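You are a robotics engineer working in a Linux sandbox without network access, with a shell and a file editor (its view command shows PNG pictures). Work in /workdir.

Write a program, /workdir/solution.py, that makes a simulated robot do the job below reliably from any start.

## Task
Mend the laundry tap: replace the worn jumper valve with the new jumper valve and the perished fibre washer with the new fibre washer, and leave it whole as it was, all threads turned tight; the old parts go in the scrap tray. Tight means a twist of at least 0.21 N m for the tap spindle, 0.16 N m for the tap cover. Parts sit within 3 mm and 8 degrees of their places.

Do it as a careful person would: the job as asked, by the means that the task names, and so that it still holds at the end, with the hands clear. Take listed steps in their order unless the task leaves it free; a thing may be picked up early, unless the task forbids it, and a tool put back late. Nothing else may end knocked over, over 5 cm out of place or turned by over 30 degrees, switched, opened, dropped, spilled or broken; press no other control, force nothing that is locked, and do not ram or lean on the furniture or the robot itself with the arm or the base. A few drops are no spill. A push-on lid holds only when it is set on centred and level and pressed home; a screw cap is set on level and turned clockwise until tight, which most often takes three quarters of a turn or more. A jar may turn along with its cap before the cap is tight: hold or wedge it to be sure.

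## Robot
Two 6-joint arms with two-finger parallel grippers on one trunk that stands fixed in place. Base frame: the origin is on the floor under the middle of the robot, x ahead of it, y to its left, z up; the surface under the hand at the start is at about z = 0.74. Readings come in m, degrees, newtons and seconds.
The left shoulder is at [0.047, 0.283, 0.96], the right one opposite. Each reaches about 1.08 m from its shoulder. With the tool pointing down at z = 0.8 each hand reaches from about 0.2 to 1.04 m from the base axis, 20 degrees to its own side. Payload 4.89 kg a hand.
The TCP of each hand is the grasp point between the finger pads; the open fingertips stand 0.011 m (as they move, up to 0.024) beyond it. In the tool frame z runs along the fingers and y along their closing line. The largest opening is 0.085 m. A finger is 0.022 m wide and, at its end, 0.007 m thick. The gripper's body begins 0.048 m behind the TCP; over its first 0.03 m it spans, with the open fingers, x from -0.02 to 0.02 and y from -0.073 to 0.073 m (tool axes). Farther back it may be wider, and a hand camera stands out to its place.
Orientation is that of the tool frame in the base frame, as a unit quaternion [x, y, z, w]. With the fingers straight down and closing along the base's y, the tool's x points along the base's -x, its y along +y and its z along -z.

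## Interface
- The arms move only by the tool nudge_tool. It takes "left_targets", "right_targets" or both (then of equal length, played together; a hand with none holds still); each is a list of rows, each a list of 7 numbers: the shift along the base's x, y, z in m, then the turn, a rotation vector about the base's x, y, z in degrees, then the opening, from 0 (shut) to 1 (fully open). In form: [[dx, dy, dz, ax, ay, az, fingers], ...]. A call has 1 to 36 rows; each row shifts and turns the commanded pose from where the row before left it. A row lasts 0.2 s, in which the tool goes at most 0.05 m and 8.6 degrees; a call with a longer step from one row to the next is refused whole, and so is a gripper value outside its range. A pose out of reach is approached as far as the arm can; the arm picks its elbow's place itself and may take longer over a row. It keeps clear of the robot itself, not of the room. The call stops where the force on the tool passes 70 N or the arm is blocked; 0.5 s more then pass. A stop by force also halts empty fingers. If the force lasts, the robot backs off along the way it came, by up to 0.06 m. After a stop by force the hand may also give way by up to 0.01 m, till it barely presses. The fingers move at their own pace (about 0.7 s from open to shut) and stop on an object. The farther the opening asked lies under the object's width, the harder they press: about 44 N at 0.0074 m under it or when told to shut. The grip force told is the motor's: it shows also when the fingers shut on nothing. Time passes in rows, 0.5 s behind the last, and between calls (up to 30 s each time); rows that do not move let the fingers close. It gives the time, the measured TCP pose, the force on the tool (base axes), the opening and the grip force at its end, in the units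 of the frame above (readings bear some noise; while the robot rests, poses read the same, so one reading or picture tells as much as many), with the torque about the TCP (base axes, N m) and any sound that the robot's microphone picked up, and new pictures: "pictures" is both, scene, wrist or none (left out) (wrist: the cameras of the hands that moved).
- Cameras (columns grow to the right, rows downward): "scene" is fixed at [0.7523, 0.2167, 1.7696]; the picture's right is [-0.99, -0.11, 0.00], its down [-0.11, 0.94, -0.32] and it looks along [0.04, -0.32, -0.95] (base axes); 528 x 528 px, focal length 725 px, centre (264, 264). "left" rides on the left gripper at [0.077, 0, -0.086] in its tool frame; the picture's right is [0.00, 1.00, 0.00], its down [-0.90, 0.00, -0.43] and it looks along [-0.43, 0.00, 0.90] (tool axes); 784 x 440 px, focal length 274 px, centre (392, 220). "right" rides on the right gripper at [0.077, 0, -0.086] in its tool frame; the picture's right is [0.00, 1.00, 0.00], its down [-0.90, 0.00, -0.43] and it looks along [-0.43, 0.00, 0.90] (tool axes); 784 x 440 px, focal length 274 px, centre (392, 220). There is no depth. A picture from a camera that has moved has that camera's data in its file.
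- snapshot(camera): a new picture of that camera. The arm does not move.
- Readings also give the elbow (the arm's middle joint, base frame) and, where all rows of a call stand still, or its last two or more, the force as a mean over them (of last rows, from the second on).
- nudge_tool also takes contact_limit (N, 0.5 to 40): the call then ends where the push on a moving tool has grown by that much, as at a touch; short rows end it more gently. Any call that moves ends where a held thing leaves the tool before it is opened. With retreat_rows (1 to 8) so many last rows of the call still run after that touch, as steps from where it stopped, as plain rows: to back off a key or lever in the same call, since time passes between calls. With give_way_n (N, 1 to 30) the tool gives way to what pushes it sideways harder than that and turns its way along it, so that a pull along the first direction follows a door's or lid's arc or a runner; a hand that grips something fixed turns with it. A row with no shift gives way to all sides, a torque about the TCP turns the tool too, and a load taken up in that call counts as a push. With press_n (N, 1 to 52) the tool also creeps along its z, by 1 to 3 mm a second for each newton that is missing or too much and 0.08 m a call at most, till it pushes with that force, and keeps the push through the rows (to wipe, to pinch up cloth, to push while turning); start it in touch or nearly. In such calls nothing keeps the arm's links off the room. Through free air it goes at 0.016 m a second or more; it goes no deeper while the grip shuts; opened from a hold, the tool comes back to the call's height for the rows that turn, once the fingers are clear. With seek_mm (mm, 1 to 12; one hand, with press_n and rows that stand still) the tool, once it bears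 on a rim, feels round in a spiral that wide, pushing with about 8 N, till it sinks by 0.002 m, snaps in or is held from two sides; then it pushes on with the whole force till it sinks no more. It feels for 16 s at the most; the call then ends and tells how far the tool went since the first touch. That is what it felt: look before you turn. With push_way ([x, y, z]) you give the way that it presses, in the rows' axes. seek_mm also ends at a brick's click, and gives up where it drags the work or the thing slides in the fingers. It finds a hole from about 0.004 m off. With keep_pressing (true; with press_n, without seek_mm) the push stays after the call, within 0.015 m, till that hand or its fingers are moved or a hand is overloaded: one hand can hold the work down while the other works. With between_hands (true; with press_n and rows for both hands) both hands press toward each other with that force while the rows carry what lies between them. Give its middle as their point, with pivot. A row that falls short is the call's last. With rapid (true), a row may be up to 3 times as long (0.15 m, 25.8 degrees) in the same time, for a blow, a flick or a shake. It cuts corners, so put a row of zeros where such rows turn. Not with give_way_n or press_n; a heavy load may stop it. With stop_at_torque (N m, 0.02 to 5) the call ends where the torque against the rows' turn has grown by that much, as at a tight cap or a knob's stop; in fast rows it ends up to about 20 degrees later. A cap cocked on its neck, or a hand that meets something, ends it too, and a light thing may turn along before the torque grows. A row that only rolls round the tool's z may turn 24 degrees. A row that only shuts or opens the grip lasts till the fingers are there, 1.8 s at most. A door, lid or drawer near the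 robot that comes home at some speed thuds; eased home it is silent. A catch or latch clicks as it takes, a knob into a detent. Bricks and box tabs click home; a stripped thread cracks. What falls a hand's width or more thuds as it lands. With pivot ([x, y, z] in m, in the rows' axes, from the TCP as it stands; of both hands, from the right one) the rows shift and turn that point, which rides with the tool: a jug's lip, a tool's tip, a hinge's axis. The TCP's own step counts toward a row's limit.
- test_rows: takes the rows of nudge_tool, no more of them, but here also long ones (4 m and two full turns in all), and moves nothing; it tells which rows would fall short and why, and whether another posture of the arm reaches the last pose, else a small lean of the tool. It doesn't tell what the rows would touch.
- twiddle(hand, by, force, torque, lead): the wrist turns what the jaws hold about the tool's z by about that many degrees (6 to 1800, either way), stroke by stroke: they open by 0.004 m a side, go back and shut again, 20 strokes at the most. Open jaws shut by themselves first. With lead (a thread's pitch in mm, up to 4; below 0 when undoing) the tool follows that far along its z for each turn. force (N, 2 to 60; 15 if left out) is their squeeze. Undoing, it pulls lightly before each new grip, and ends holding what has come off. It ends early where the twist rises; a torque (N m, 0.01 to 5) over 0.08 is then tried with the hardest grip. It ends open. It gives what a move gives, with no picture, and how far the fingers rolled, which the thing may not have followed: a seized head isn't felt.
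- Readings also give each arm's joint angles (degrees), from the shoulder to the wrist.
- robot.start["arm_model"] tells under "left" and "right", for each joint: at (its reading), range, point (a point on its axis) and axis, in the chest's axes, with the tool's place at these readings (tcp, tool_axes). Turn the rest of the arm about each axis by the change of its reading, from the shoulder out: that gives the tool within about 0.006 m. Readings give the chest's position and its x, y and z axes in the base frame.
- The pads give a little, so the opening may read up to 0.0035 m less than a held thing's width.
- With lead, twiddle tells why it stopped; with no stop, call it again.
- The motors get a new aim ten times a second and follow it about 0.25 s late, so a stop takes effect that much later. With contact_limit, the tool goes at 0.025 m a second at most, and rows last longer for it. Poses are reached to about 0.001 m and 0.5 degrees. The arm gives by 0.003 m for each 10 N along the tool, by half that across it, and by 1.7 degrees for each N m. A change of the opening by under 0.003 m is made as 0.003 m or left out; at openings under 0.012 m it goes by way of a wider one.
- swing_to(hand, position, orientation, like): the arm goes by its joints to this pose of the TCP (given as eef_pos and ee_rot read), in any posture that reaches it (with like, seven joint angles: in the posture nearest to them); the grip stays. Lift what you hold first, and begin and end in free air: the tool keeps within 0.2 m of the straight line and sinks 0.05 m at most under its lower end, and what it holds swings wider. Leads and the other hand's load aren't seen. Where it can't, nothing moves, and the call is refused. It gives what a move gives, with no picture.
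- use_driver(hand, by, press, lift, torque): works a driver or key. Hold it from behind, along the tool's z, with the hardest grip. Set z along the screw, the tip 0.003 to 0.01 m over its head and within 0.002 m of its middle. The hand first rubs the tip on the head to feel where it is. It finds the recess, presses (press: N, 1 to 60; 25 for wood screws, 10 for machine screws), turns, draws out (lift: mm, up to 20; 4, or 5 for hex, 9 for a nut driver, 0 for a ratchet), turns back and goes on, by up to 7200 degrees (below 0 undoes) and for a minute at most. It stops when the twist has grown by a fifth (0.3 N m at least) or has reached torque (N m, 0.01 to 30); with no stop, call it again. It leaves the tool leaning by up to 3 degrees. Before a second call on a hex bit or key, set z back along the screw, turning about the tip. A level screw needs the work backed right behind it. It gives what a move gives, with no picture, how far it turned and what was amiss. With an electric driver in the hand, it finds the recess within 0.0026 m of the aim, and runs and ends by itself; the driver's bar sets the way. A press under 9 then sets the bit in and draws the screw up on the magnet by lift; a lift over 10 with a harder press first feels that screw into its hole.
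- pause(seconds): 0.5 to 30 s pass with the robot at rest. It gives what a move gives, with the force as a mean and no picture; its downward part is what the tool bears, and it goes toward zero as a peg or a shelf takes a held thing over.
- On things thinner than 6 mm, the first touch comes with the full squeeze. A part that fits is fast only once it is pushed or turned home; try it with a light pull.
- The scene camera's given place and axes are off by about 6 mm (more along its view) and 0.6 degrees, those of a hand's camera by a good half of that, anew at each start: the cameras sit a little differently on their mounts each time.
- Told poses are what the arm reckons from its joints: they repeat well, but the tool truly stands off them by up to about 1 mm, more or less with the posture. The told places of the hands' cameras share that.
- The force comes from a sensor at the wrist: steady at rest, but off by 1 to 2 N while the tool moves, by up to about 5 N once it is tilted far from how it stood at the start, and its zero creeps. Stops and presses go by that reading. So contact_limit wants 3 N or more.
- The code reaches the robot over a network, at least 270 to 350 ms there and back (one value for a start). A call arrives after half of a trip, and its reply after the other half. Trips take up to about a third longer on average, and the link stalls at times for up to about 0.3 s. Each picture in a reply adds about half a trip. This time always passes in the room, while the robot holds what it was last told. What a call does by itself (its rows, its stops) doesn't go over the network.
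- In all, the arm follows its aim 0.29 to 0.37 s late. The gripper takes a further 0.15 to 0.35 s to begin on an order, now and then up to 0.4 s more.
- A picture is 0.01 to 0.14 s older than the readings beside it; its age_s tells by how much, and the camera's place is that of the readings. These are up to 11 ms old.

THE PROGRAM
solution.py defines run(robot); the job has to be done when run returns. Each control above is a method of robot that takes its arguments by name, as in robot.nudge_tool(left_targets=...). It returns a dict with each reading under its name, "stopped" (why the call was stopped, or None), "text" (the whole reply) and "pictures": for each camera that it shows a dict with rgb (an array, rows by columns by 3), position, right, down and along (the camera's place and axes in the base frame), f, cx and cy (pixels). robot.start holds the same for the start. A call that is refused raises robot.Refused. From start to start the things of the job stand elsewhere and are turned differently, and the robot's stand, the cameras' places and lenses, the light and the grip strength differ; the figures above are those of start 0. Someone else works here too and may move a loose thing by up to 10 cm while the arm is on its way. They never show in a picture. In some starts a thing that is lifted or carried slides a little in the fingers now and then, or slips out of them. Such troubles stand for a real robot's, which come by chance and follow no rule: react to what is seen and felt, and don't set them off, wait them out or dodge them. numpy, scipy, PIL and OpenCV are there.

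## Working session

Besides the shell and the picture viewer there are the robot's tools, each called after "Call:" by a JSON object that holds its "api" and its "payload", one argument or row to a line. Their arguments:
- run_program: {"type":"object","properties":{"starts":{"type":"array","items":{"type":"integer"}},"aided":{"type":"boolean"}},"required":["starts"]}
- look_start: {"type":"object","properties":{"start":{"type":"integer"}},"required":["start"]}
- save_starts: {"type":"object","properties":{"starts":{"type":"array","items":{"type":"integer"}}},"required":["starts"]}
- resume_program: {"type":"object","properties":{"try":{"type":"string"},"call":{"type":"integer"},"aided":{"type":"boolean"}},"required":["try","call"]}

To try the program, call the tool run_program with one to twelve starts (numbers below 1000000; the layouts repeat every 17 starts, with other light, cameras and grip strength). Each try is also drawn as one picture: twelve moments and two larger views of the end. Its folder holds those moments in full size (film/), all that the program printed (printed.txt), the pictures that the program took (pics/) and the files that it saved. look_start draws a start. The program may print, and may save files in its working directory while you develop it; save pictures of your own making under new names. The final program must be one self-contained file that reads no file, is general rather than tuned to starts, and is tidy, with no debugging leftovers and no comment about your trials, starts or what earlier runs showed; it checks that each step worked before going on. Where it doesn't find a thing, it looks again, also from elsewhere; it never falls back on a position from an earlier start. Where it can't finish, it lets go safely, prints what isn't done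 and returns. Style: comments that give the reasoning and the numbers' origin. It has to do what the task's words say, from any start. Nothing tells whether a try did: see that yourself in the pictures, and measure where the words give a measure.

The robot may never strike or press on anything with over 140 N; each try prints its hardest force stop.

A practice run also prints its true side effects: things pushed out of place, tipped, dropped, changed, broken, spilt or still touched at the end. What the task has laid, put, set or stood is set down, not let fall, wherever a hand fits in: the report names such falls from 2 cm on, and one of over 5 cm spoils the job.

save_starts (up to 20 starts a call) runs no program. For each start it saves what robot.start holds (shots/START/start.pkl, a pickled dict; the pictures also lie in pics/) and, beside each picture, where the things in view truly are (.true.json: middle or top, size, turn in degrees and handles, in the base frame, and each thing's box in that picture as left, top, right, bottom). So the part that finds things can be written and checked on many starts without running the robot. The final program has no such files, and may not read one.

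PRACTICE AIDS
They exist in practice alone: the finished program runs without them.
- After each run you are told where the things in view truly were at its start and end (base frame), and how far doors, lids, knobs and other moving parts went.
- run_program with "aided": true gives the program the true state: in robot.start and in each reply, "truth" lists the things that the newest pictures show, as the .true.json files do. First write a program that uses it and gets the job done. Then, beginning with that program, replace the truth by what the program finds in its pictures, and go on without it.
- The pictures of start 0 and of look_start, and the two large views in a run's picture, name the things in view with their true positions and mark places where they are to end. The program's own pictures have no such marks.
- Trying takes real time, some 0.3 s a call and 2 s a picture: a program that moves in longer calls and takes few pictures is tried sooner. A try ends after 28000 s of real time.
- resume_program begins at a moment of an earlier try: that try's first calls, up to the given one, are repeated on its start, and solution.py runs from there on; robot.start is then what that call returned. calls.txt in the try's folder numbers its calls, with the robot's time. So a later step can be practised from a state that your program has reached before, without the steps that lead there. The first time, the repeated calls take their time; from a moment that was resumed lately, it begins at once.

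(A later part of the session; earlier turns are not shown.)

```bash
cd /workdir; cat src/e_bench.py
```

```text
# ---------------------------------------------------------------- looking at the bench

BODY_BLOCKS = np.array([[(x, y, z) for z in heights for x, y in ((x0, -half), (x1, -half), (x1, half), (x0, half))]
                        for x0, x1, half, heights in ((-20, 20, 30, (-48, -78)),        # palm
                                                      (-55, 98, 38, (-76, -115)),       # camera and its bracket
                                                      (-42, 42, 42, (-115, -145)))]) * MM
LINK_RADIUS = 65 * MM


def hand_points(opening):
    """Points all over fingers, palm and camera, in tool axes."""
    sections = np.concatenate([finger_blocks(opening), BODY_BLOCKS]).reshape(-1, 2, 4, 3)
    rings = np.linspace(sections, np.roll(sections, 1, 2), 3, endpoint=False)
    return np.linspace(rings[:, :, 0], rings[:, :, 1], 6).reshape(-1, 3)


class Bench:
    """What is known of the things on the bench, and the looks that keep it true."""

    def __init__(self, robot, hand):
        self.robot, self.hand, self.arm = robot, hand, Arm(robot.start, hand.side)
        told = Picture(robot.start["pictures"][hand.side]).told
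        self.mount = Pose(p=told.inverse()(hand.pose.p) * -1)
        self.z = 0.74 - TABLE     # the board's top: from the told height of the table, until it is felt
        self.board_colour = self.tap = self.tray = self.leaflet = self.ground = None
        self.places = {}                # part: where it was last seen or put
        self.mislaid = {}               # part: an earlier place at which a survey didn't show it
        self.unsure = set()             # parts that may since have come to rest any way up
        self.surveys = 0

    @property
    def high(self):
        """A height for the TCP at which the hand and what it holds pass over the whole tap."""
        return self.z + TAP_TOP + 55 * MM

    def seat(self, part):
        return self.tap.shifted(part.seat * UP)

    def on_tap(self, pose):
        return apart(pose.p, self.tap.p) < 30 * MM and pose.p[2] > self.z + 50 * MM

    def bodies(self, but=None):
        things = [(TAP_SHAPE, self.tap), (TRAY_SHAPE, self.tray), (LEAFLET_SHAPE, self.leaflet),
                  *((part.shape, pose) for part, pose in self.places.items() if part is not but)]
        return [(shape, pose) for shape, pose in things if pose is not None]

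    def obstacles(self, but=None):
        return self.bodies(but) + ([(self.ground, Pose())] if self.ground else [])

    def arm_gap(self, tool):
        """How far the arm's links stay from everything with the tool at that pose; below zero if it is out of reach."""
        links = self.arm.links(tool) if abs(yaw_and_lean(tool.R)[0]) < YAW_LIMIT + 3 else None
        return -1 if links is None else min(gap(links, self.obstacles()), links[:, 2].min() - self.z) - LINK_RADIUS

    def travel(self, goal):
        """Up, across and down, so that nothing is in the way."""
        here, z = self.hand.pose, max(self.high, goal.p[2])
        self.hand.move(Pose(here.R, at_height(here.p, max(z, here.p[2]))), Pose(goal.R, at_height(goal.p, z)), goal)

    def picture(self):
        data = self.robot.snapshot(camera=self.hand.side)["pictures"][self.hand.side]
        return Picture(data, self.mount, self.hand.pose, self.hand["opening"], self.board_colour)

    def pictures_from(self, views):
        """A picture from each view, or from as near to it as the arm reaches."""
        pictures = []
        for view in views:
            nearer = unit(at_height(self.arm.points[0] - view.p, 0))
            view = next((v for v in (view.shifted(nearer * k * 0.02) for k in range(15))
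                         if self.arm.links(v) is not None), None)
            if view and pictures:
                self.hand.move(view)
            elif view:
                self.travel(view)
            if view:
                pictures.append(self.picture())
        return pictures

    def look_at(self, point):
        """Three slanting pictures from all round a point, from as low as the hand can turn freely."""
        self.hand.width = WIDEST
        for z in (*np.arange(max(point[2] + 0.06, self.z + 0.11), self.high, 0.03), self.high):
            views = [Pose(R, at_height(point, z) + 0.02 * R[:, 0]) for R in map(attitude, np.arange(-120, 121, 30))]
            swept = np.concatenate([view(hand_points(WIDEST)) for view in views])
            if gap(swept, self.obstacles()) > 35 * MM and self.arm_gap(views[4]) > 25 * MM:
                break
        return self.pictures_from(views[::4] if self.hand.yaw < 0 else views[::-4])

    def spot_tap(self, pictures, middle, reach):
        """The tap by its green plate, or None. The spout tells its two ends apart."""
        middle, inside = at_height(middle, self.z), np.concatenate([rectangle(135, 95, 22), rectangle(110, 75, 22)])
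        if self.board_colour is None:
            guess_board_colour(pictures, middle, reach)
        pose, contrast = place_by_colour(pictures, "green", inside, rectangle(180, 140, 9), middle, reach,
                                         np.arange(-90, 90, 10))
        if contrast < 0.35:
            return None
        poses = [refine(pictures, TAP_SHAPE, Pose(turn(half * UP) @ pose.R, pose.p), shift=(6, 6, 0), rotation=(0, 0, 6),
                        blurs=(4, 3, 3, 2, 2, 1.4, 1)) for half in (0, 180)]
        return max(poses, key=lambda pose: match(pictures, TAP_SHAPE, pose).score)

    def move_tap(self, pose):
        """Notes a new place of the tap; the parts on it have gone along."""
        for part, place in self.places.items():
            if self.on_tap(place):
                self.places[part] = pose @ self.tap.inverse() @ place
        self.tap = pose

    def survey(self):
        """Pictures of the whole board, each time from other places; they renew tray, leaflet and ground."""
        self.hand.width = WIDEST
        side = (0, 1, -1)[self.surveys % 3]
        self.surveys += 1
        stops = [(-32, -2, 0), (-22, -9, 0), (-14, 4, 0), (-4, -9, 0), (-3, 5, 0), (2, -3, 0), (-2, -3, 100), (-20, -3, 100)]
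        return self.pictures_from([Pose(attitude(yaw + 45 * side), at_height(self.tap.p + [x / 100, y / 100 + 0.03 * side, 0],
                                                                              self.high + 0.01)) for x, y, yaw in stops])

    def take_stock(self, pictures):
        """Finds tray, leaflet and bare board in the pictures of a survey."""
        middle = self.tap.p - [0.1, 0.05, 0]
        tray, contrast = place_by_colour(pictures, "yellow", np.concatenate([rectangle(84, 114, 20), rectangle(50, 70, 5)]),
                                         rectangle(104, 134, 14), middle, (0.32, 0.24), np.arange(-90, 90, 10))
        self.tray = refine(pictures, TRAY_SHAPE, tray, shift=(4, 4, 0), rotation=(0, 0, 4)) if contrast > 0.6 else None
        sheet = LEAFLET_SHAPE.lathes[0].place
        inside = sheet(np.array([(x, 2, z) for x in range(-200, 201, 100) for z in (6, 12, 60, 140)]) * MM)
        outside = np.concatenate([np.array([(x, y, 0) for x in range(-200, 201, 100) for y in (8, 18)]) * MM,
                                  sheet(np.array([(x, 2, z) for x in (-222, 222) for z in (10, 40, 80, 140)]) * MM)])
        leaflet, contrast = place_by_colour(pictures, "paper", inside, outside, self.tap.p + [0, -0.25, TABLE],
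                                            (0.25, 0.2), np.arange(-32, 33, 4))
        self.leaflet = leaflet if contrast > 0.45 else self.leaflet
        self.ground = Ground(pictures, self.tap, self.bodies())

    def look_round(self):
        """A new survey, after something wasn't where it had been."""
        pictures = self.survey()
        if match(pictures, TAP_SHAPE, self.tap, self.bodies()[1:]).edges < 0.3:
            self.move_tap(self.spot_tap(pictures, self.tap.p, (0.15, 0.15)) or self.tap)
        self.take_stock(pictures)
        return pictures

    def measure_tap(self):
        """Measures the tap's place and the hand camera's mount in pictures from all round; False if it isn't there."""
        stops = [(0, 0, 40, 0), (-50, 30, 50, -75), (0, 0, 40, -150), (-20, -50, 100, -150), (-50, 0, 100, 0),
                 (-50, -40, 40, 75), (0, 30, 60, 150)]      # mm from the button, and yaw
        top = self.tap.p + TAP_TOP * UP
        close = self.pictures_from([Pose(attitude(yaw), top + np.array(shift) * MM) for *shift, yaw in stops])
        mount, tap, fit = calibrated(close, self.mount, self.tap)
        if fit.edges < 0.3:
            return False
        # Pictures can't tell a lower tap from a higher camera, but a touch can.
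        self.tap = tap
        self.z = self.feel_button() - TAP_TOP
        self.mount, self.tap, _ = calibrated(close, mount, Pose(tap.R, at_height(tap.p, self.z)))
        ring = self.tap(np.concatenate([rectangle(190, 150, 0), rectangle(220, 170, 0)]))
        self.board_colour = np.median(tones_at(close, ring), 0)
        return True

    def first_look(self):
        """Finds the tap, roughly in the scene picture and then with the hand's camera, and takes stock."""
        hand, ahead = self.hand, np.array([0.7, -0.1, self.z])
        scene = Picture(self.robot.snapshot(camera="scene")["pictures"]["scene"])
        self.tap = self.spot_tap([scene], ahead, (0.35, 0.4)) or Pose(p=ahead)
        # The hand starts over the leaflet's top, and comes down only once it is above the board.
        above = max(hand.pose.p[2], self.z + 0.32)
        hand.move(Pose(attitude(0), at_height(hand.pose.p, above)),
                  Pose(attitude(0), at_height(self.tap.p - 0.32 * X, above)))
        for _ in range(3):
            survey = self.survey()
            tap = self.spot_tap(survey, self.tap.p, (0.2, 0.2))
            self.tap = tap or self.tap
            if tap and self.measure_tap():
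                break
        else:
            raise Stuck("the tap wasn't found")
        for picture in survey:
            picture.recolour(self.board_colour)
            picture.remount(self.mount)
        self.places = {part: self.seat(part) for part in (BUTTON, HANDLE, COVER, SPINDLE, OLD_VALVE, OLD_WASHER)}
        self.take_stock(survey)
        for part in (NEW_WASHER, NEW_VALVE):
            self.locate(part, survey)

    def feel_button(self):
        """The height of the button's top, by a touch with the shut fingertips."""
        self.hand.width = 0
        self.travel(Pose(attitude(0), self.tap.p + (TAP_TOP + tip_reach(0) + 15 * MM) * UP))
        if not self.hand.feel(-25 * MM * UP):
            raise Setback("no button was felt on the tap")
        return self.hand.pose.p[2] - tip_reach(0) + 0.3 * MM        # the pads give that much at a touch

    def floor_at(self, point):
        """The height of what lies under that point: the tray's floor, the tap's plate or the board."""
        for shape, under, top in ((TRAY_SHAPE, self.tray, TRAY_FLOOR), (TAP_SHAPE, self.tap, PLATE)):
            if under and gap(at_height(point, under.p[2] + top / 2)[None], [(shape, under)]) < 0:
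                return under.p[2] + top
        return self.z

    def floor_under(self, part, pose):
        """The same for a part, which may also lie lower: on the table."""
        return min(self.floor_at(pose(part.shape.middle)), pose(part.shape.points)[:, 2].min())

    def rests(self, part, pose):
        """The heights of the surfaces on which the part may rest there."""
        if self.on_tap(pose):
            return self.z + part.seat + np.array([0, PITCH * THREAD_TURNS * bool(part.tight)])
        floor = self.floor_at(pose(part.shape.middle))
        return floor + np.array([TABLE, 0, PEG] if floor == self.z else [0])

    def settled(self, pictures, part, pose):
        """The pose made to stand or lie flat on what is under it, unless it is seen to lean on something."""
        shape, others = part.shape, self.bodies(part)
        if pose.tilt > 90 and not part.lying:
            pose = pose @ Pose(turn(180 * X), 2 * shape.middle[2] * UP)
        tilt = min((0, part.lying or 0, 180), key=lambda tilt: abs(tilt - pose.tilt))
        if abs(tilt - pose.tilt) > min(25, np.degrees(8 * MM / shape.radius)):      # too much to be a misreading
            return pose
        if tilt == part.lying:
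            yaw = pose.bearing
        else:
            yaw = Pose(swing(pose.axis, turn(tilt * Y) @ UP) @ pose.R).yaw if part.repeat else 0
        R, rotation = turn(yaw * UP) @ turn(tilt * Y), (0, 0, 6 if part.repeat or tilt == part.lying else 0)
        flat = refine(pictures, shape, Pose(R, pose(shape.middle) - R @ shape.middle), others, rotation=rotation)
        drop = min(flat(shape.points)[:, 2].min() - self.rests(part, flat), key=abs)
        if abs(drop) < (2 if self.on_tap(flat) else 5) * MM:
            flat = refine(pictures, shape, flat.shifted(-drop * UP), others, (2, 2, 0), rotation, blurs=(1.4, 1, 0.7))
        # On a small part a tilt of 10 degrees is only a pixel or two, so it takes a reason to believe in one.
        points = off_floor(pose(shape.points), self.floor_under(part, pose))
        may_lean = part in self.unsure and gap(points, self.obstacles(part)) < 3 * MM
        free, held = (match(pictures, shape, p, others, part.colour).score for p in (pose, flat))
        return pose if may_lean and held < free - 0.2 * abs(free) else flat

    def seen_in(self, pictures, part, pose, least=0.33):
        """True if the pictures show the part at that pose, and it has something to rest on there.

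        Of a right pose's outline 0.35 to 0.9 lies on edges, of a wrong one's under 0.3.
        """
        points = pose(part.shape.points)
        rests = points[:, 2].min() < self.z + PEG + 5 * MM or gap(points, self.obstacles(part)) < 5 * MM
        fit = match(pictures, part.shape, pose, self.bodies(part), part.colour)
        return rests and fit.outline > 120 and fit.edges > least and fit.colour > part.tint

    def candidates(self, part, pictures):
        """The poses, likeliest first, at which a survey's pictures may show the part."""
        others = self.bodies(part)
        points = grid(self.tap.p + [-0.12, -0.03, 0.075], (0.36, 0.25, 0.085), 4 * MM)
        in_the_open = points[..., 2] < self.z + 45 * MM
        in_the_open[in_the_open] = self.ground.distance(points[in_the_open]) > 0
        on_the_tap = np.linalg.norm(points[..., :2] - np.float32(self.tap.p[:2]), axis=-1) < 0.08
        on_the_tap[on_the_tap] = np.min([s.distance(p.inverse()(points[on_the_tap])) for s, p in others], 0) > 3 * MM
        in_the_tray = np.array([(x, y, 14) for x in (-18, 18) for y in (-36, -12, 12, 36)]) * MM
        # Tray, leaflet and tap have the parts' colours too, so each is searched by itself.
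        groups = [colour_spots([p.without(others) for p in pictures], part, points, in_the_open)[:4],
                  colour_spots(pictures, part, points, on_the_tap)[:3],
                  self.tray(in_the_tray) if self.tray else []]
        for spots in groups:
            found = []
            for spot in spots:
                views = nearest_views(pictures, spot)
                pose = recognise(views, part, spot, others, self.z + TABLE) if len(views) > 1 else None
                if pose and self.seen_in(views, part, pose, 0.28):
                    found.append((match(views, part.shape, pose, others).edges, pose))
            yield from (pose for _, pose in sorted(found, key=lambda entry: -entry[0])[:2])

    def locate(self, part, pictures):
        """Notes where a survey shows the part, if anywhere."""
        self.places.update((part, pose) for pose in itertools.islice(self.candidates(part, pictures), 1))
        self.unsure.add(part)

    def check_loose_parts(self, pictures):
        """A falling part may knock others aside, whose old places would then mislead both search and planner."""
        for part, pose in list(self.places.items()):
            views = nearest_views(pictures, pose(part.shape.middle))
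            if not self.on_tap(pose) and not self.seen_in(views, part, refine(views, part.shape, pose, self.bodies(part)), 0.28):
                self.mislaid[part] = self.places.pop(part)
                self.locate(part, pictures)

    def follow_tap(self, pictures):
        """Checks the tap's place in close pictures of it; False if it has gone from there."""
        others = self.bodies()[1:]
        tap = refine(pictures, TAP_SHAPE, self.tap, others, (3, 3, 0), (0, 0, 3))
        if match(pictures, TAP_SHAPE, tap, others).edges < 0.3:
            return False
        # The first measure, from seven pictures, is the better one unless the tap has really moved.
        if apart(tap.p, self.tap.p) > 1.2 * MM or abs(wrapped(tap.yaw - self.tap.yaw)) > 2:
            self.move_tap(tap)
        return True

    def look_closely(self, part, expected):
        """Looks for the part where it should be; notes its pose and gives True if it is there or close by."""
        near = expected(part.shape.middle)
        self.places[part] = expected
        pictures = self.look_at(near)
        if self.on_tap(expected) and not self.follow_tap(pictures):
            return False
        others = self.bodies(part)
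        pose = refine(pictures, part.shape, self.places[part], others)
        if not self.seen_in(pictures, part, pose):
            self.unsure.add(part)
        if part in self.unsure:
            pose = recognise(pictures, part, near, others, self.z + TABLE, pose)
            if not self.seen_in(pictures, part, pose):
                return False
        self.places[part] = self.settled(pictures, part, pose)
        self.unsure.discard(part)
        return True

    def find(self, part):
        """The part's pose from a close look: where it should be, or else wherever a survey shows it."""
        for expected in filter(None, (self.places.get(part), self.mislaid.pop(part, None))):
            if self.look_closely(part, expected):
                return self.places[part]
        for _ in range(3):
            tap = self.tap
            pictures = self.look_round()
            last = self.places.pop(part, None)
            self.check_loose_parts(pictures)
            went_along = [last] if last and self.on_tap(last) and tap is not self.tap else []
            for pose in itertools.chain(went_along, self.candidates(part, pictures)):
                self.unsure.add(part)
                if self.look_closely(part, pose):
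                    return self.places[part]
        raise Stuck(f"the {part.name} wasn't found")

    def find_tray(self):
        for _ in range(4):
            if self.tray:
                pictures = self.look_at(self.tray.p)
                others = [body for body in self.bodies() if body[0] is not TRAY_SHAPE]
                poses = [refine(pictures, TRAY_SHAPE, Pose(self.tray.R, at_height(self.tray.p, z)), others, (4, 4, 0), (0, 0, 4))
                         for z in (self.z, self.z + TABLE)]
                self.tray = max(poses, key=lambda pose: match(pictures, TRAY_SHAPE, pose, others).score)
                if match(pictures, TRAY_SHAPE, self.tray, others).edges > 0.35:
                    return self.tray
            self.look_round()
        raise Stuck("the scrap tray wasn't found")
```

```bash
cd /workdir; cat src/g_job.py
```

```text
# ---------------------------------------------------------------- the job

TAKING_OFF = (BUTTON, HANDLE, COVER, SPINDLE)
SCRAP = (OLD_VALVE, OLD_WASHER)
FITTING = (NEW_VALVE, NEW_WASHER, SPINDLE, COVER, HANDLE, BUTTON)
ATTEMPTS = 14           # for one part; making room round a fallen one and standing it up can take seven


class Job:
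    def __init__(self, robot):
        self.robot, self.hand = robot, Hand(robot, "right")
        self.bench = Bench(robot, self.hand)
        self.planner = Planner(self.bench)
        self.carried = None     # (part, grip) while a part hangs in the fingers alone
        self.fastened = set()   # parts that were felt to be tight or home
        self.fallen = set()     # parts that left the fingers without being set down
        self.handle_yaw = None  # on the tap, as it was

    # ------------------------------------------------------------ gripping and letting go

    def close_on(self, part, width):
        """Shuts the fingers and checks that they hold something of that width (the pads give up to 3.5 mm)."""
        self.hand.jaws(0)
        if not -5 * MM < self.hand["opening"] - width < 3 * MM or self.hand["opening"] < 3 * MM:
            raise Setback(f"the fingers didn't close on the {part.name}")

    def regrip(self, part, yaw, z):
        """Takes a new grip on a threaded part, with the wrist turned back."""
        goal = Pose(attitude(yaw), at_height(self.bench.tap.p, z))
        # The hexagon's corners stand 2.3 mm beyond its flats.
        self.hand.jaws(part.width + 12 * MM)
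        self.hand.move(goal)
        self.hand.trim(goal)
        self.close_on(part, part.width)

    def give_up(self, tool, why):
        """The setback of having been at that tool pose to no avail; the planner will shun it."""
        self.planner.failed.append(tool)
        return Setback(why)

    def take(self, part, grip):
        """Grips the part, frees it if it is on the tap, and lifts it clear. Gives the grip as it came out."""
        hand, bench = self.hand, self.bench
        pose, entry = bench.places[part], self.planner.backed_off(part, grip, grip.tool)
        hand.width = grip.opening
        bench.travel(entry)
        if np.linalg.norm(entry.p - hand.pose.p) > 10 * MM:
            raise self.give_up(grip.tool, f"the arm doesn't get to the {part.name}")
        # It may have been moved while the hand was on its way.
        if not is_still_at(bench.picture(), part.shape, pose, 4 * MM, bench.bodies(part), part.colour):
            raise self.give_up(grip.tool, f"the {part.name} is no longer where it was")
        hand.trim(entry)
        touched = hand.feel(grip.tool.p - hand.pose.p)
        if np.linalg.norm(grip.tool.p - hand.pose.p) > 4 * MM:
            raise self.give_up(grip.tool, f"the fingers met something on the way to the {part.name}")
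        # Fingertips that have come down on the board stay just above it.
        hand.trim(Pose(grip.tool.R, at_height(grip.tool.p, hand.pose.p[2] + 0.5 * MM)) if touched else grip.tool)
        bench.unsure.add(part)
        self.fastened.discard(part)
        rest = hand["force"][2]
        self.close_on(part, grip.width)
        grip = grip._replace(held=grip.held.shifted((grip.tool.p - hand.pose.p) @ grip.tool.axis * UP))
        seated = bench.on_tap(pose) and pose.tilt < 1
        if seated and part.tight:
            self.unscrew(part, rest)
        elif seated and part is BUTTON:
            self.pull_off(rest)
        # Slowly till it is past what it sat on, so that a part that jams doesn't lift the tap.
        rise = bench.z + part.entry - pose.p[2] if bench.on_tap(pose) else 20 * MM
        if hand.feel((max(rise, 0) + 5 * MM) * UP, limit=12):
            raise Setback(f"the {part.name} doesn't come free")
        self.carried = part, grip
        return grip

    def release(self, part, grip):
        """Opens the fingers and draws them back along their axis."""
        self.carried = None
        self.hand.jaws(grip.opening)
        self.hand.move(self.planner.backed_off(part, grip, self.hand.pose), step=20 * MM)

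    def set_down(self, part, grip, tool):
        """Lowers the part till it is felt to rest; the 12 mm each way allow for a slide in the fingers."""
        hand, bench = self.hand, self.bench
        bench.travel(tool.shifted(15 * MM * UP))
        if self.hand["opening"] < grip.width - 5 * MM:
            raise Setback(f"the {part.name} has slipped out")
        if not hand.feel(-29 * MM * UP) or hand.pose.p[2] > tool.p[2] + 12 * MM:
            raise self.give_up(tool, f"the place for the {part.name} isn't as it was")
        bench.places[part] = Pose(tool.R, at_height(hand.pose.p, tool.p[2])) @ grip.held
        self.release(part, grip)
        if grip.pitch == 0:
            bench.unsure.discard(part)

    def shove(self, part, tool, shift):
        """Pushes a part into the open with the shut fingertips."""
        hand, bench = self.hand, self.bench
        pose = bench.places[part]
        self.planner.failed.append(tool)        # a second push, if need be, is to be another one
        above = tool.shifted((2 * part.shape.radius + 10 * MM) * UP)
        hand.width = 0
        bench.travel(above)
        hand.trim(above)
        if hand.feel(tool.p - hand.pose.p):
            hand.send([hand.row(1 * MM * UP)])
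        if hand.pose.p[2] > tool.p[2] + 4 * MM:
            raise Setback(f"the fingers met something on the way to the {part.name}")
        hand.feel(shift)
        bench.places[part] = pose.shifted(at_height(hand.pose.p - tool.p, 0))
        bench.unsure.add(part)
        hand.move(hand.pose.shifted(-3 * MM * unit(shift)))

    def make_room(self, part):
        """For a part that can't be gripped where it lies: carries its nearest neighbour away, or else pushes it out."""
        bench, planner = self.bench, self.planner
        pose = bench.places[part]
        gaps = {other: gap(pose(part.shape.points), [(other.shape, place)]) for other, place in bench.places.items()
                if other not in (part, NEW_WASHER, *SCRAP) and not bench.on_tap(place)}
        for other in sorted((other for other in gaps if gaps[other] < HAND_ROOM), key=gaps.get):
            plan = planner.stand_up(other, bench.find(other), 0, [(part.shape, pose)])
            if plan:
                return self.carry(other, plan)
        push = None if bench.on_tap(pose) else planner.shove(part, pose)
        if push is None:
            raise Setback(f"no way was found to take the {part.name} and set it down")
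        self.shove(part, *push)

    def carry(self, part, plan):
        if plan is None:
            return self.make_room(part)
        grip, place = plan
        self.take(part, grip)
        self.set_down(part, grip, place)

    def recover(self):
        """Leaves the hand empty and high after a setback: a carried part is set down on the board first."""
        hand, bench = self.hand, self.bench
        for rank in range(3):
            part, grip = self.carried or (None, None)
            if part is None or hand["opening"] < grip.width - 5 * MM or hand["grasp_force"] < 10:
                break
            spots = self.planner.board_spots(part, grip.pitch == 0)[rank:]
            places = (self.planner.set_down(part, grip, tilt, spots) for tilt in (0, part.lying or 0, 180))
            place = next(filter(None, places), None)
            with contextlib.suppress(Setback):
                if place:
                    self.set_down(part, grip, place)
        if self.carried:
            self.fallen.add(self.carried[0])
        self.carried = None
        with contextlib.suppress(Setback):
            hand.jaws(min(hand["opening"] + 12 * MM, WIDEST))
            hand.feel(-30 * MM * hand.pose.axis, limit=10)
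        hand.move(Pose(hand.pose.R, at_height(hand.pose.p, max(bench.high, hand.pose.p[2]))))
        self.robot.pause(seconds=2)     # for what has fallen to come to rest

    # ------------------------------------------------------------ threads and the button

    def stroke(self, by, pace, lead=0.0, **options):
        """Rolls by that many degrees, following the thread; `lead` more at the start keeps a light pull or push."""
        count = int(np.ceil(abs(by) / pace))
        shifts = np.full(count, PITCH * by / 360 / count)
        shifts[:3] += lead / 3
        return self.hand.send([self.hand.row(shift * UP, by / count * UP) for shift in shifts], **options)

    def unscrew(self, part, rest):
        """Turns the part anticlockwise under a pull of about 5 N, until it follows that pull."""
        hand = self.hand
        self.stroke(24, 8)      # gently, while the thread breaks loose
        for _ in range(2 * THREAD_TURNS + 1):
            self.stroke(max(YAW_LIMIT - hand.yaw, 1), 23.5, 2 * MM)
            z = hand.pose.p[2]
            if hand["force"][2] - rest > -3.2:
                hand.send([hand.row(3 * MM * UP)])
                if hand.pose.p[2] > z + 2 * MM and hand["force"][2] - rest > -4:
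                    return
            # 300 degrees are five flats of the hexagon.
            self.regrip(part, hand.yaw - 2 * YAW_LIMIT, z)
        raise Setback(f"the {part.name} doesn't come off its thread")

    def screw_tight(self, part):
        """Turns the part clockwise from the start of its thread until the twist is twice what is asked."""
        hand = self.hand
        z = self.bench.z + part.seat + PITCH * THREAD_TURNS + part.tips + tip_reach(part.width)
        turned, yaw = 0, hand.yaw
        while turned < 360 * (THREAD_TURNS + 2):
            self.regrip(part, yaw, z)
            rest = hand["wrist_torque"][2]
            # Fast rows overrun a stop, so the stroke that should end the thread is slow.
            stopped = self.stroke(-2 * YAW_LIMIT, 23.5 if turned < 360 * (THREAD_TURNS - 1) else 12,
                                  -3 * MM if turned == 0 else -1 * MM, stop_at_torque=0.15)
            while stopped and hand.yaw > -YAW_LIMIT - 5:
                hand.send([hand.row(rotation=-1.5 * UP)])
                twist = hand["wrist_torque"][2] - rest
                if twist > 2 * part.tight + 0.03:
                    if turned + yaw - hand.yaw < 360 * (THREAD_TURNS - 1):
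                        raise Setback(f"the {part.name} binds before the end of its thread")
                    self.fastened.add(part)
                    return
            turned, z = turned + yaw - hand.yaw, hand.pose.p[2]
            yaw = YAW_LIMIT - (YAW_LIMIT + 3 - hand.yaw) % 60 + 3
        raise Setback(f"the thread of the {part.name} doesn't take")

    def pull_off(self, rest):
        """Pulls on the button, 2 N more at each step, till it comes. The tap weighs 27 N and mustn't be lifted."""
        hand, z = self.hand, self.hand.pose.p[2]
        for step in range(20):
            hand.send([hand.row(1 * MM * UP)])
            if hand.pose.p[2] > z + 3 * MM and hand["force"][2] - rest > -5:
                return
            if hand["force"][2] - rest < -25:
                break
        hand.send([hand.row(-(step + 1) * MM * UP / 4)] * 4)
        raise Setback("the button doesn't come off")

    def press_button(self, grip):
        """Presses the button home with the shut fingertips, and tries it with a pull of about 4 N."""
        hand, bench = self.hand, self.bench
        tool = hand.pose
        self.release(BUTTON, grip)
        for trial in (True, False):
            bench.feel_button()
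            hand.send([hand.row()] * 15, press_n=48)
            hand.move(hand.pose.shifted(25 * MM * UP))
            if trial:
                hand.width = grip.opening
                goal = Pose(tool.R, bench.seat(BUTTON).p + (BUTTON.tips + tip_reach(BUTTON.width)) * UP)
                hand.send([hand.row()])
                hand.move(goal, step=10 * MM)
                hand.trim(goal)
                self.close_on(BUTTON, BUTTON.width)
                z = hand.pose.p[2]
                hand.send([hand.row(2 * MM * UP)])
                fast = hand.pose.p[2] < z + 1 * MM
                hand.send([hand.row(-2 * MM * UP)])
                self.release(BUTTON, grip)
        if not fast or abs(bench.feel_button() - bench.z - TAP_TOP) > 1.5 * MM:
            raise Setback("the button isn't home")
        self.fastened.add(BUTTON)

    # ------------------------------------------------------------ the three kinds of step

    def grip_yaw(self, part, pose):
        """The yaw to take a part with: a thread wants the whole stroke ahead."""
        return -YAW_LIMIT if part.tight and self.bench.on_tap(pose) else 0

    def is_aside(self, part, pose):
        return pose.tilt < 1 and not self.bench.on_tap(pose)

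    def put_aside(self, part, pose):
        """Stands the part on the board, or lays it there as a step on the way to that."""
        if part is HANDLE and self.handle_yaw is None:
            self.handle_yaw = pose.yaw - self.bench.tap.yaw
        self.carry(part, self.planner.stand_up(part, pose, self.grip_yaw(part, pose)))

    def is_scrapped(self, part, pose):
        if self.bench.on_tap(pose):
            return False
        x, y, z = self.bench.find_tray().inverse()(pose(part.shape.points)).T
        return abs(x).max() < 45 * MM and abs(y).max() < 60 * MM and z.min() < 10 * MM

    def scrap(self, part, pose):
        if self.bench.on_tap(pose):
            self.bench.find_tray()
        tilts = sorted((0, part.lying or 0), key=lambda tilt: abs(tilt - pose.tilt))
        self.carry(part, self.planner.transfer(part, pose, 0, tilts, self.planner.tray_spots(part))
                   or self.planner.stand_up(part, pose, 0))

    def is_fitted(self, part, pose):
        """Well inside the 3 mm and 8 degrees that are allowed, and fastened if it can be."""
        turned = wrapped(pose.yaw - self.bench.tap.yaw - self.handle_yaw, 90) if part is HANDLE else 0
        return (np.linalg.norm(pose.p - self.bench.seat(part).p) < 2 * MM and pose.tilt < 4 and abs(turned) < 5
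                and (part in self.fastened or not (part.tight or part is BUTTON)))

    def lower_into_place(self, part, grip, home):
        """Lowers the held part till the tool is at `home`, feeling for the way in where it meets a rim."""
        hand = self.hand

        def lower():
            hand.feel((home.p[2] - hand.pose.p[2] - 4 * MM) * UP)
            return hand.pose.p[2] - home.p[2]

        # A valve that stops under 13 mm short is inside the bore, which guides it; it has only slid in the fingers.
        short, slack = lower(), {NEW_WASHER: 0.9, NEW_VALVE: 13}.get(part, 2.5) * MM
        # A washer that was picked off the board hangs at the very fingertips, and a push would flip it out.
        by_the_tips = grip.held.p[2] > part.tips + tip_reach(grip.width) + 2 * MM
        for count in range(0 if by_the_tips else 3):
            # On their rims washer and button are only 2 and 4 mm short, which a slide in the fingers can hide.
            in_doubt = count == 0 and part in (NEW_WASHER, BUTTON)
            if short < slack and not in_doubt:
                break
            hand.send([hand.row()], press_n=8, seek_mm=3)
            before, short = short, lower()
            if short > before - 0.3 * MM:       # more of that would only drag the tap along
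                break
        # A threaded part that is this far in can't topple, and its turns will tell whether it has caught.
        if short > max(slack, (6 if part.tight else 3) * MM):
            raise Setback(f"the {part.name} doesn't go into its place")

    def fit(self, part, pose):
        """Takes the part squarely and puts it on the tap; one that isn't standing free is first stood on the board."""
        hand, bench = self.hand, self.bench
        on_its_rim = part is NEW_WASHER and bench.on_tap(pose) and pose.tilt < 10
        grip = (on_its_rim or self.is_aside(part, pose)) and self.planner.square_grip(part, pose, 0)
        if not grip:
            return self.put_aside(part, pose)
        # The spindle hides valve and washer for good, so they get a last look.
        for under in (NEW_VALVE, NEW_WASHER) if part is SPINDLE else ():
            bench.unsure.add(under)
            if not self.is_fitted(under, bench.find(under)):
                return self.achieve(under, self.is_fitted, self.fit)
        grip = self.take(part, grip)
        yaw = YAW_LIMIT if part.tight else wrapped(bench.tap.yaw + self.handle_yaw, 90)
        home = Pose(attitude(yaw), bench.seat(part).p + (grip.held.p[2] + PITCH * THREAD_TURNS * bool(part.tight)) * UP)
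        above = Pose(home.R, at_height(home.p, bench.z + part.entry + grip.held.p[2] + 12 * MM))
        bench.travel(above)
        hand.trim(above)
        picture, held = bench.picture(), hand.pose @ grip.held
        # Of the valve too little shows between the pads; a slide of it is felt instead.
        if part is not NEW_VALVE and not is_still_at(picture, part.shape, held, 2 * MM, colour=part.colour):
            raise Setback(f"the {part.name} has slid in the fingers")
        if not is_still_at(picture, TAP_SHAPE, bench.tap, 4 * MM, [(part.shape, held), *bench.bodies(part)[1:]]):
            self.recover()
            bench.look_round()
            raise Setback("the tap is no longer where it was")
        self.lower_into_place(part, grip, home)
        self.carried = None
        bench.places[part] = Pose(home.R @ grip.held.R, bench.seat(part).p)
        if part is BUTTON:
            self.press_button(grip)
        elif part.tight:
            self.screw_tight(part)
            bench.places[part] = Pose(hand.pose.R @ grip.held.R, bench.seat(part).p)
        if part is not BUTTON:
            self.release(part, grip)
        if part in self.fastened:
            bench.unsure.discard(part)

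    # ------------------------------------------------------------ all of it

    def achieve(self, part, done, step):
        """Looks at the part and takes the step, over again, until a look shows that it is done."""
        for _ in range(ATTEMPTS):
            try:
                pose = self.bench.find(part)
                # A part that has fallen into its place is still taken up and set down properly.
                if done(part, pose) and part not in self.fallen:
                    return
                self.fallen.discard(part)
                step(part, pose)
            except (Setback, self.robot.Refused) as trouble:
                print("Setback:", trouble)
                self.recover()
        raise Stuck(f"the {part.name} couldn't be brought to its place")

    def steps(self):
        # A valve that lies is stood up first, while the board has the most room for that.
        return ([("stand the jumper valve ready", NEW_VALVE, self.is_aside, self.put_aside)]
                + [(f"take off the {part.name}", part, self.is_aside, self.put_aside) for part in TAKING_OFF]
                + [(f"put the {part.name} in the tray", part, self.is_scrapped, self.scrap) for part in SCRAP]
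                + [(f"fit the {part.name}", part, self.is_fitted, self.fit) for part in FITTING]
                + [(f"check that the {part.name} is in the tray", part, self.is_scrapped, self.scrap) for part in SCRAP])

    def run(self):
        left, steps = Hand(self.robot, "left"), self.steps()
        try:
            # One hand does it all. The other makes room and uncovers the scene camera's view.
            left.move(Pose(attitude(0), np.array([0.45, 0.36, 1.15])))
            self.bench.first_look()
            while steps:
                _, part, done, step = steps[0]
                self.achieve(part, done, step)
                steps.pop(0)
            print("The tap is mended.")
        except (Stuck, Setback, self.robot.Refused) as trouble:
            print(f"Stopped, as {trouble}. Not done:", "; ".join(step[0] for step in steps))
        with contextlib.suppress(Setback, self.robot.Refused):
            self.recover()
            self.hand.move(Pose(attitude(0), at_height(self.hand.pose.p, self.bench.high + 0.05)))


def run(robot):
    Job(robot).run()
```

```bash
cd /workdir; for s in 501 509 511 506 508; do echo "#### $s"; grep -n -E "=====|FORCED|Setback|thud|mended|Stopped|MAKE|SHOVED" runs/044_start$s/log.txt | cut -c1-170; done
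```

```text
#### 501
13:  56.1 ===== put_aside jumper valve
17:  77.6 ===== put_aside tap button
31: 127.2 ===== put_aside cross handle
40: 153.7    sent {}  [-110.8 -4.7 202.3] yaw 1 F [0.7 -0.1 0.6] Tz -0.01 w 64.5 ['heard: thud']
41: 153.7 FORCED DROP ('cross handle', 'off') f 50 [-110.8 -4.7 202.3] yaw 1 F [0.7 -0.1 0.6] Tz -0.01 w 64.5
42:Setback: forced drop of cross handle
70: 294.4 ===== put_aside tap cover
92: 398.9 ===== put_aside tap spindle
111: 488.5    sent {}  [3.4 -91.9 203.0] yaw 150 F [-0.1 -0.2 0.5] Tz -0.02 w 34.7 ['heard: thud']
112: 488.5 FORCED DROP ('tap spindle', 'off') f 32 [3.4 -91.9 203.0] yaw 150 F [-0.1 -0.2 0.5] Tz -0.02 w 34.7
113:Setback: forced drop of tap spindle
139: 605.2 ===== scrap worn jumper valve
153: 664.4 ===== scrap perished fibre washer
167: 724.0 ===== fit jumper valve
180: 768.7 ===== fit fibre washer
197: 826.8 ===== fit tap spindle
229: 962.8 ===== fit tap cover
253:1093.3 ===== fit cross handle
260:1122.3    sent {}  [-52.8 -2.1 203.0] yaw 0 F [-0.9 -1.5 0.5] Tz 0.00 w 64.5 ['heard: thud']
261:1122.3 FORCED DROP ('cross handle', 'on') f 60 [-52.8 -2.1 203.0] yaw 0 F [-0.9 -1.5 0.5] Tz 0.00 w 64.5
262:Setback: forced drop of cross handle
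289:1255.4 ===== fit tap button
313:1358.0 ===== scrap worn jumper valve
317:1376.4 ===== scrap perished fibre washer
321:The tap is mended.
#### 509
11:  57.3 ===== put_aside jumper valve
15:  76.9 ===== put_aside tap button
29: 130.9 ===== put_aside cross handle
41: 172.3 ===== put_aside tap cover
63: 291.1 ===== put_aside tap spindle
82: 380.5 FORCED DROP ('tap spindle', 'off') f 19 [-78.1 -16.8 202.7] yaw 150 F [0.5 -0.3 0.0] Tz 0.03 w 34.8
83:Setback: forced drop of tap spindle
109: 516.4 ===== scrap worn jumper valve
123: 588.6 ===== scrap perished fibre washer
151: 671.3    sent {}  [-134.2 -64.7 202.6] yaw 9 F [0.1 0.4 0.8] Tz 0.02 w 44.0 ['heard: thud']
152: 671.3 FORCED DROP ('perished fibre washer', 'off') f 47 [-134.2 -64.7 202.6] yaw 9 F [0.1 0.4 0.8] Tz 0.02 w 44.0
153:Setback: forced drop of perished fibre washer
177:Setback: the fingers didn't close on the perished fibre washer
193: 831.8 ===== fit jumper valve
206: 878.9 ===== fit fibre washer
223: 941.0 ===== fit tap spindle
238: 995.0    sent {}  [-28.3 10.0 202.7] yaw -0 F [0.4 -0.5 0.6] Tz 0.04 w 34.8 ['heard: thud']
239: 995.0 FORCED DROP ('tap spindle', 'on') f 100 [-28.3 10.0 202.7] yaw -0 F [0.4 -0.5 0.6] Tz 0.04 w 34.8
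240:Setback: forced drop of tap spindle
293:1240.5 ===== fit tap cover
317:1372.5 ===== fit cross handle
324:Setback: stopped in row 6 (right hand): the held thing left the tool; the commanded pose is now the measured one
341:1466.5 ===== fit tap button
365:1574.2 ===== scrap worn jumper valve
369:1593.9 ===== scrap perished fibre washer
373:The tap is mended.
#### 511
13:  58.9 ===== put_aside jumper valve
17:  80.7 ===== put_aside tap button
31: 139.0 ===== put_aside cross handle
40: 164.4    sent {}  [-31.3 -102.1 202.6] yaw 0 F [-0.3 1.0 0.5] Tz 0.01 w 64.4 ['heard: thud']
41: 164.4 FORCED DROP ('cross handle', 'off') f 47 [-31.3 -102.1 202.6] yaw 0 F [-0.3 1.0 0.5] Tz 0.01 w 64.4
42:Setback: forced drop of cross handle
59: 264.0 MAKE ROOM cross handle
70: 322.4 MAKE ROOM cross handle
73: 350.4 SHOVED cross handle [-44.4 -82.4 25.3] yaw -60 F [-0.1 1.0 0.6] Tz 0.02 w 0.0 cpu 0
77: 361.4 ===== put_aside tap cover
99: 482.4 ===== put_aside tap spindle
118: 576.4    sent {}  [-64.1 -51.4 203.5] yaw 150 F [0.1 1.3 0.2] Tz 0.03 w 34.8 ['heard: thud']
119: 576.4 FORCED DROP ('tap spindle', 'off') f 22 [-64.1 -51.4 203.5] yaw 150 F [0.1 1.3 0.2] Tz 0.03 w 34.8
120:Setback: forced drop of tap spindle
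156: 753.5 ===== scrap worn jumper valve
170: 825.5 ===== scrap perished fibre washer
184: 888.3 ===== fit jumper valve
191:Setback: stopped in row 6 (right hand): the held thing left the tool; the commanded pose is now the measured one
216:1009.3 ===== fit fibre washer
233:1063.9 ===== fit tap spindle
265:1204.6 ===== fit tap cover
272:1231.2    sent {}  [-68.0 -28.1 203.0] yaw -0 F [-0.3 0.5 -0.3] Tz 0.04 w 58.4 ['heard: thud']
273:1231.2 FORCED DROP ('tap cover', 'on') f 39 [-68.0 -28.1 203.0] yaw -0 F [-0.3 0.5 -0.3] Tz 0.04 w 58.4
274:Setback: forced drop of tap cover
310:1420.8 ===== fit cross handle
313:1430.1 MAKE ROOM cross handle
316:1459.0 SHOVED cross handle [-38.8 -82.0 25.8] yaw 60 F [0.4 1.7 -0.3] Tz 0.04 w 0.0 cpu 0
320:1468.8 MAKE ROOM cross handle
323:1507.4 SHOVED cross handle [-11.4 -85.4 29.3] yaw -0 F [0.2 2.3 -1.1] Tz -0.10 w 0.0 cpu 0
327:1518.9 MAKE ROOM cross handle
330:1553.2 SHOVED cross handle [-58.5 -78.8 26.3] yaw -0 F [0.2 1.9 -0.6] Tz 0.04 w 0.0 cpu 0
345:1611.5 ===== fit tap button
369:1715.7 ===== scrap worn jumper valve
373:1735.5 ===== scrap perished fibre washer
377:The tap is mended.
#### 506
13:  58.3 ===== put_aside jumper valve
17:  80.2 ===== put_aside tap button
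31: 133.3 ===== put_aside cross handle
40: 158.4    sent {}  [-21.5 -71.9 203.1] yaw 0 F [-0.2 0.4 -0.1] Tz 0.00 w 64.8 ['heard: thud']
41: 158.4 FORCED DROP ('cross handle', 'off') f 15 [-21.5 -71.9 203.1] yaw 0 F [-0.2 0.4 -0.1] Tz 0.00 w 64.8
42:Setback: forced drop of cross handle
68: 308.4 ===== put_aside tap cover
90: 431.4 ===== put_aside tap spindle
112: 545.8 ===== scrap worn jumper valve
126: 609.6 ===== scrap perished fibre washer
140: 668.3 ===== fit jumper valve
153: 712.2 ===== fit fibre washer
161: 744.4    sent {}  [-132.8 24.8 203.3] yaw -0 F [-0.9 0.6 -0.2] Tz -0.01 w 44.1 ['heard: thud']
162: 744.4 FORCED DROP ('fibre washer', 'on') f 104 [-132.8 24.8 203.3] yaw -0 F [-0.9 0.6 -0.2] Tz -0.01 w 44.1
163:Setback: forced drop of fibre washer
189:Setback: stopped in row 1 (right hand): the held thing left the tool; the commanded pose is now the measured one
214: 917.4 ===== fit tap spindle
229: 973.2    sent {}  [-100.4 -58.0 202.3] yaw -0 F [-1.2 0.3 -0.5] Tz 0.00 w 35.1 ['heard: thud']
230: 973.2 FORCED DROP ('tap spindle', 'on') f 124 [-100.4 -58.0 202.3] yaw -0 F [-1.2 0.3 -0.5] Tz 0.00 w 35.1
231:Setback: forced drop of tap spindle
290:1192.2 ===== fit tap cover
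314:1317.0 ===== fit cross handle
328:1363.2 ===== fit tap button
352:1464.4 ===== scrap worn jumper valve
356:1482.5 ===== scrap perished fibre washer
361:The tap is mended.
#### 508
13:  62.4 ===== put_aside jumper valve
26: 146.7 ===== put_aside tap button
40: 203.9 ===== put_aside cross handle
52: 248.1 ===== put_aside tap cover
74: 357.1 ===== put_aside tap spindle
96: 475.9 ===== scrap worn jumper valve
106: 514.9    sent {}  [-85.5 -56.6 203.3] yaw 0 F [1.3 -0.3 0.2] Tz 0.01 w 12.1 ['heard: thud']
107: 514.9 FORCED DROP ('worn jumper valve', 'off') f 42 [-85.5 -56.6 203.3] yaw 0 F [1.3 -0.3 0.2] Tz 0.01 w 12.1
108:Setback: forced drop of worn jumper valve
126: 586.2 MAKE ROOM worn jumper valve
148: 716.3 ===== scrap perished fibre washer
162: 779.5 ===== fit jumper valve
175: 830.0 ===== fit fibre washer
192: 894.4 ===== fit tap spindle
207: 954.0    sent {}  [-129.6 -26.7 202.4] yaw -1 F [0.5 -1.0 0.5] Tz 0.02 w 35.2 ['heard: thud']
208: 954.0 FORCED DROP ('tap spindle', 'on') f 46 [-129.6 -26.7 202.4] yaw -1 F [0.5 -1.0 0.5] Tz 0.02 w 35.2
209:Setback: forced drop of tap spindle
254:1164.5 ===== fit tap cover
278:1292.9 ===== fit cross handle
292:1342.5 ===== fit tap button
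316:1449.4 ===== scrap worn jumper valve
320:1469.6 ===== scrap perished fibre washer
324:The tap is mended.
```

```bash
cd /workdir; ls runs/044_start501; cat runs/044_start501/printed.txt | cut -c1-600 | head -40
```

```text
calls.txt
film
film.png
log.txt
pics
printed.txt
rec.pkl
solution.py
Setback: forced drop of cross handle
Setback: forced drop of tap spindle
Setback: forced drop of cross handle
The tap is mended.
```

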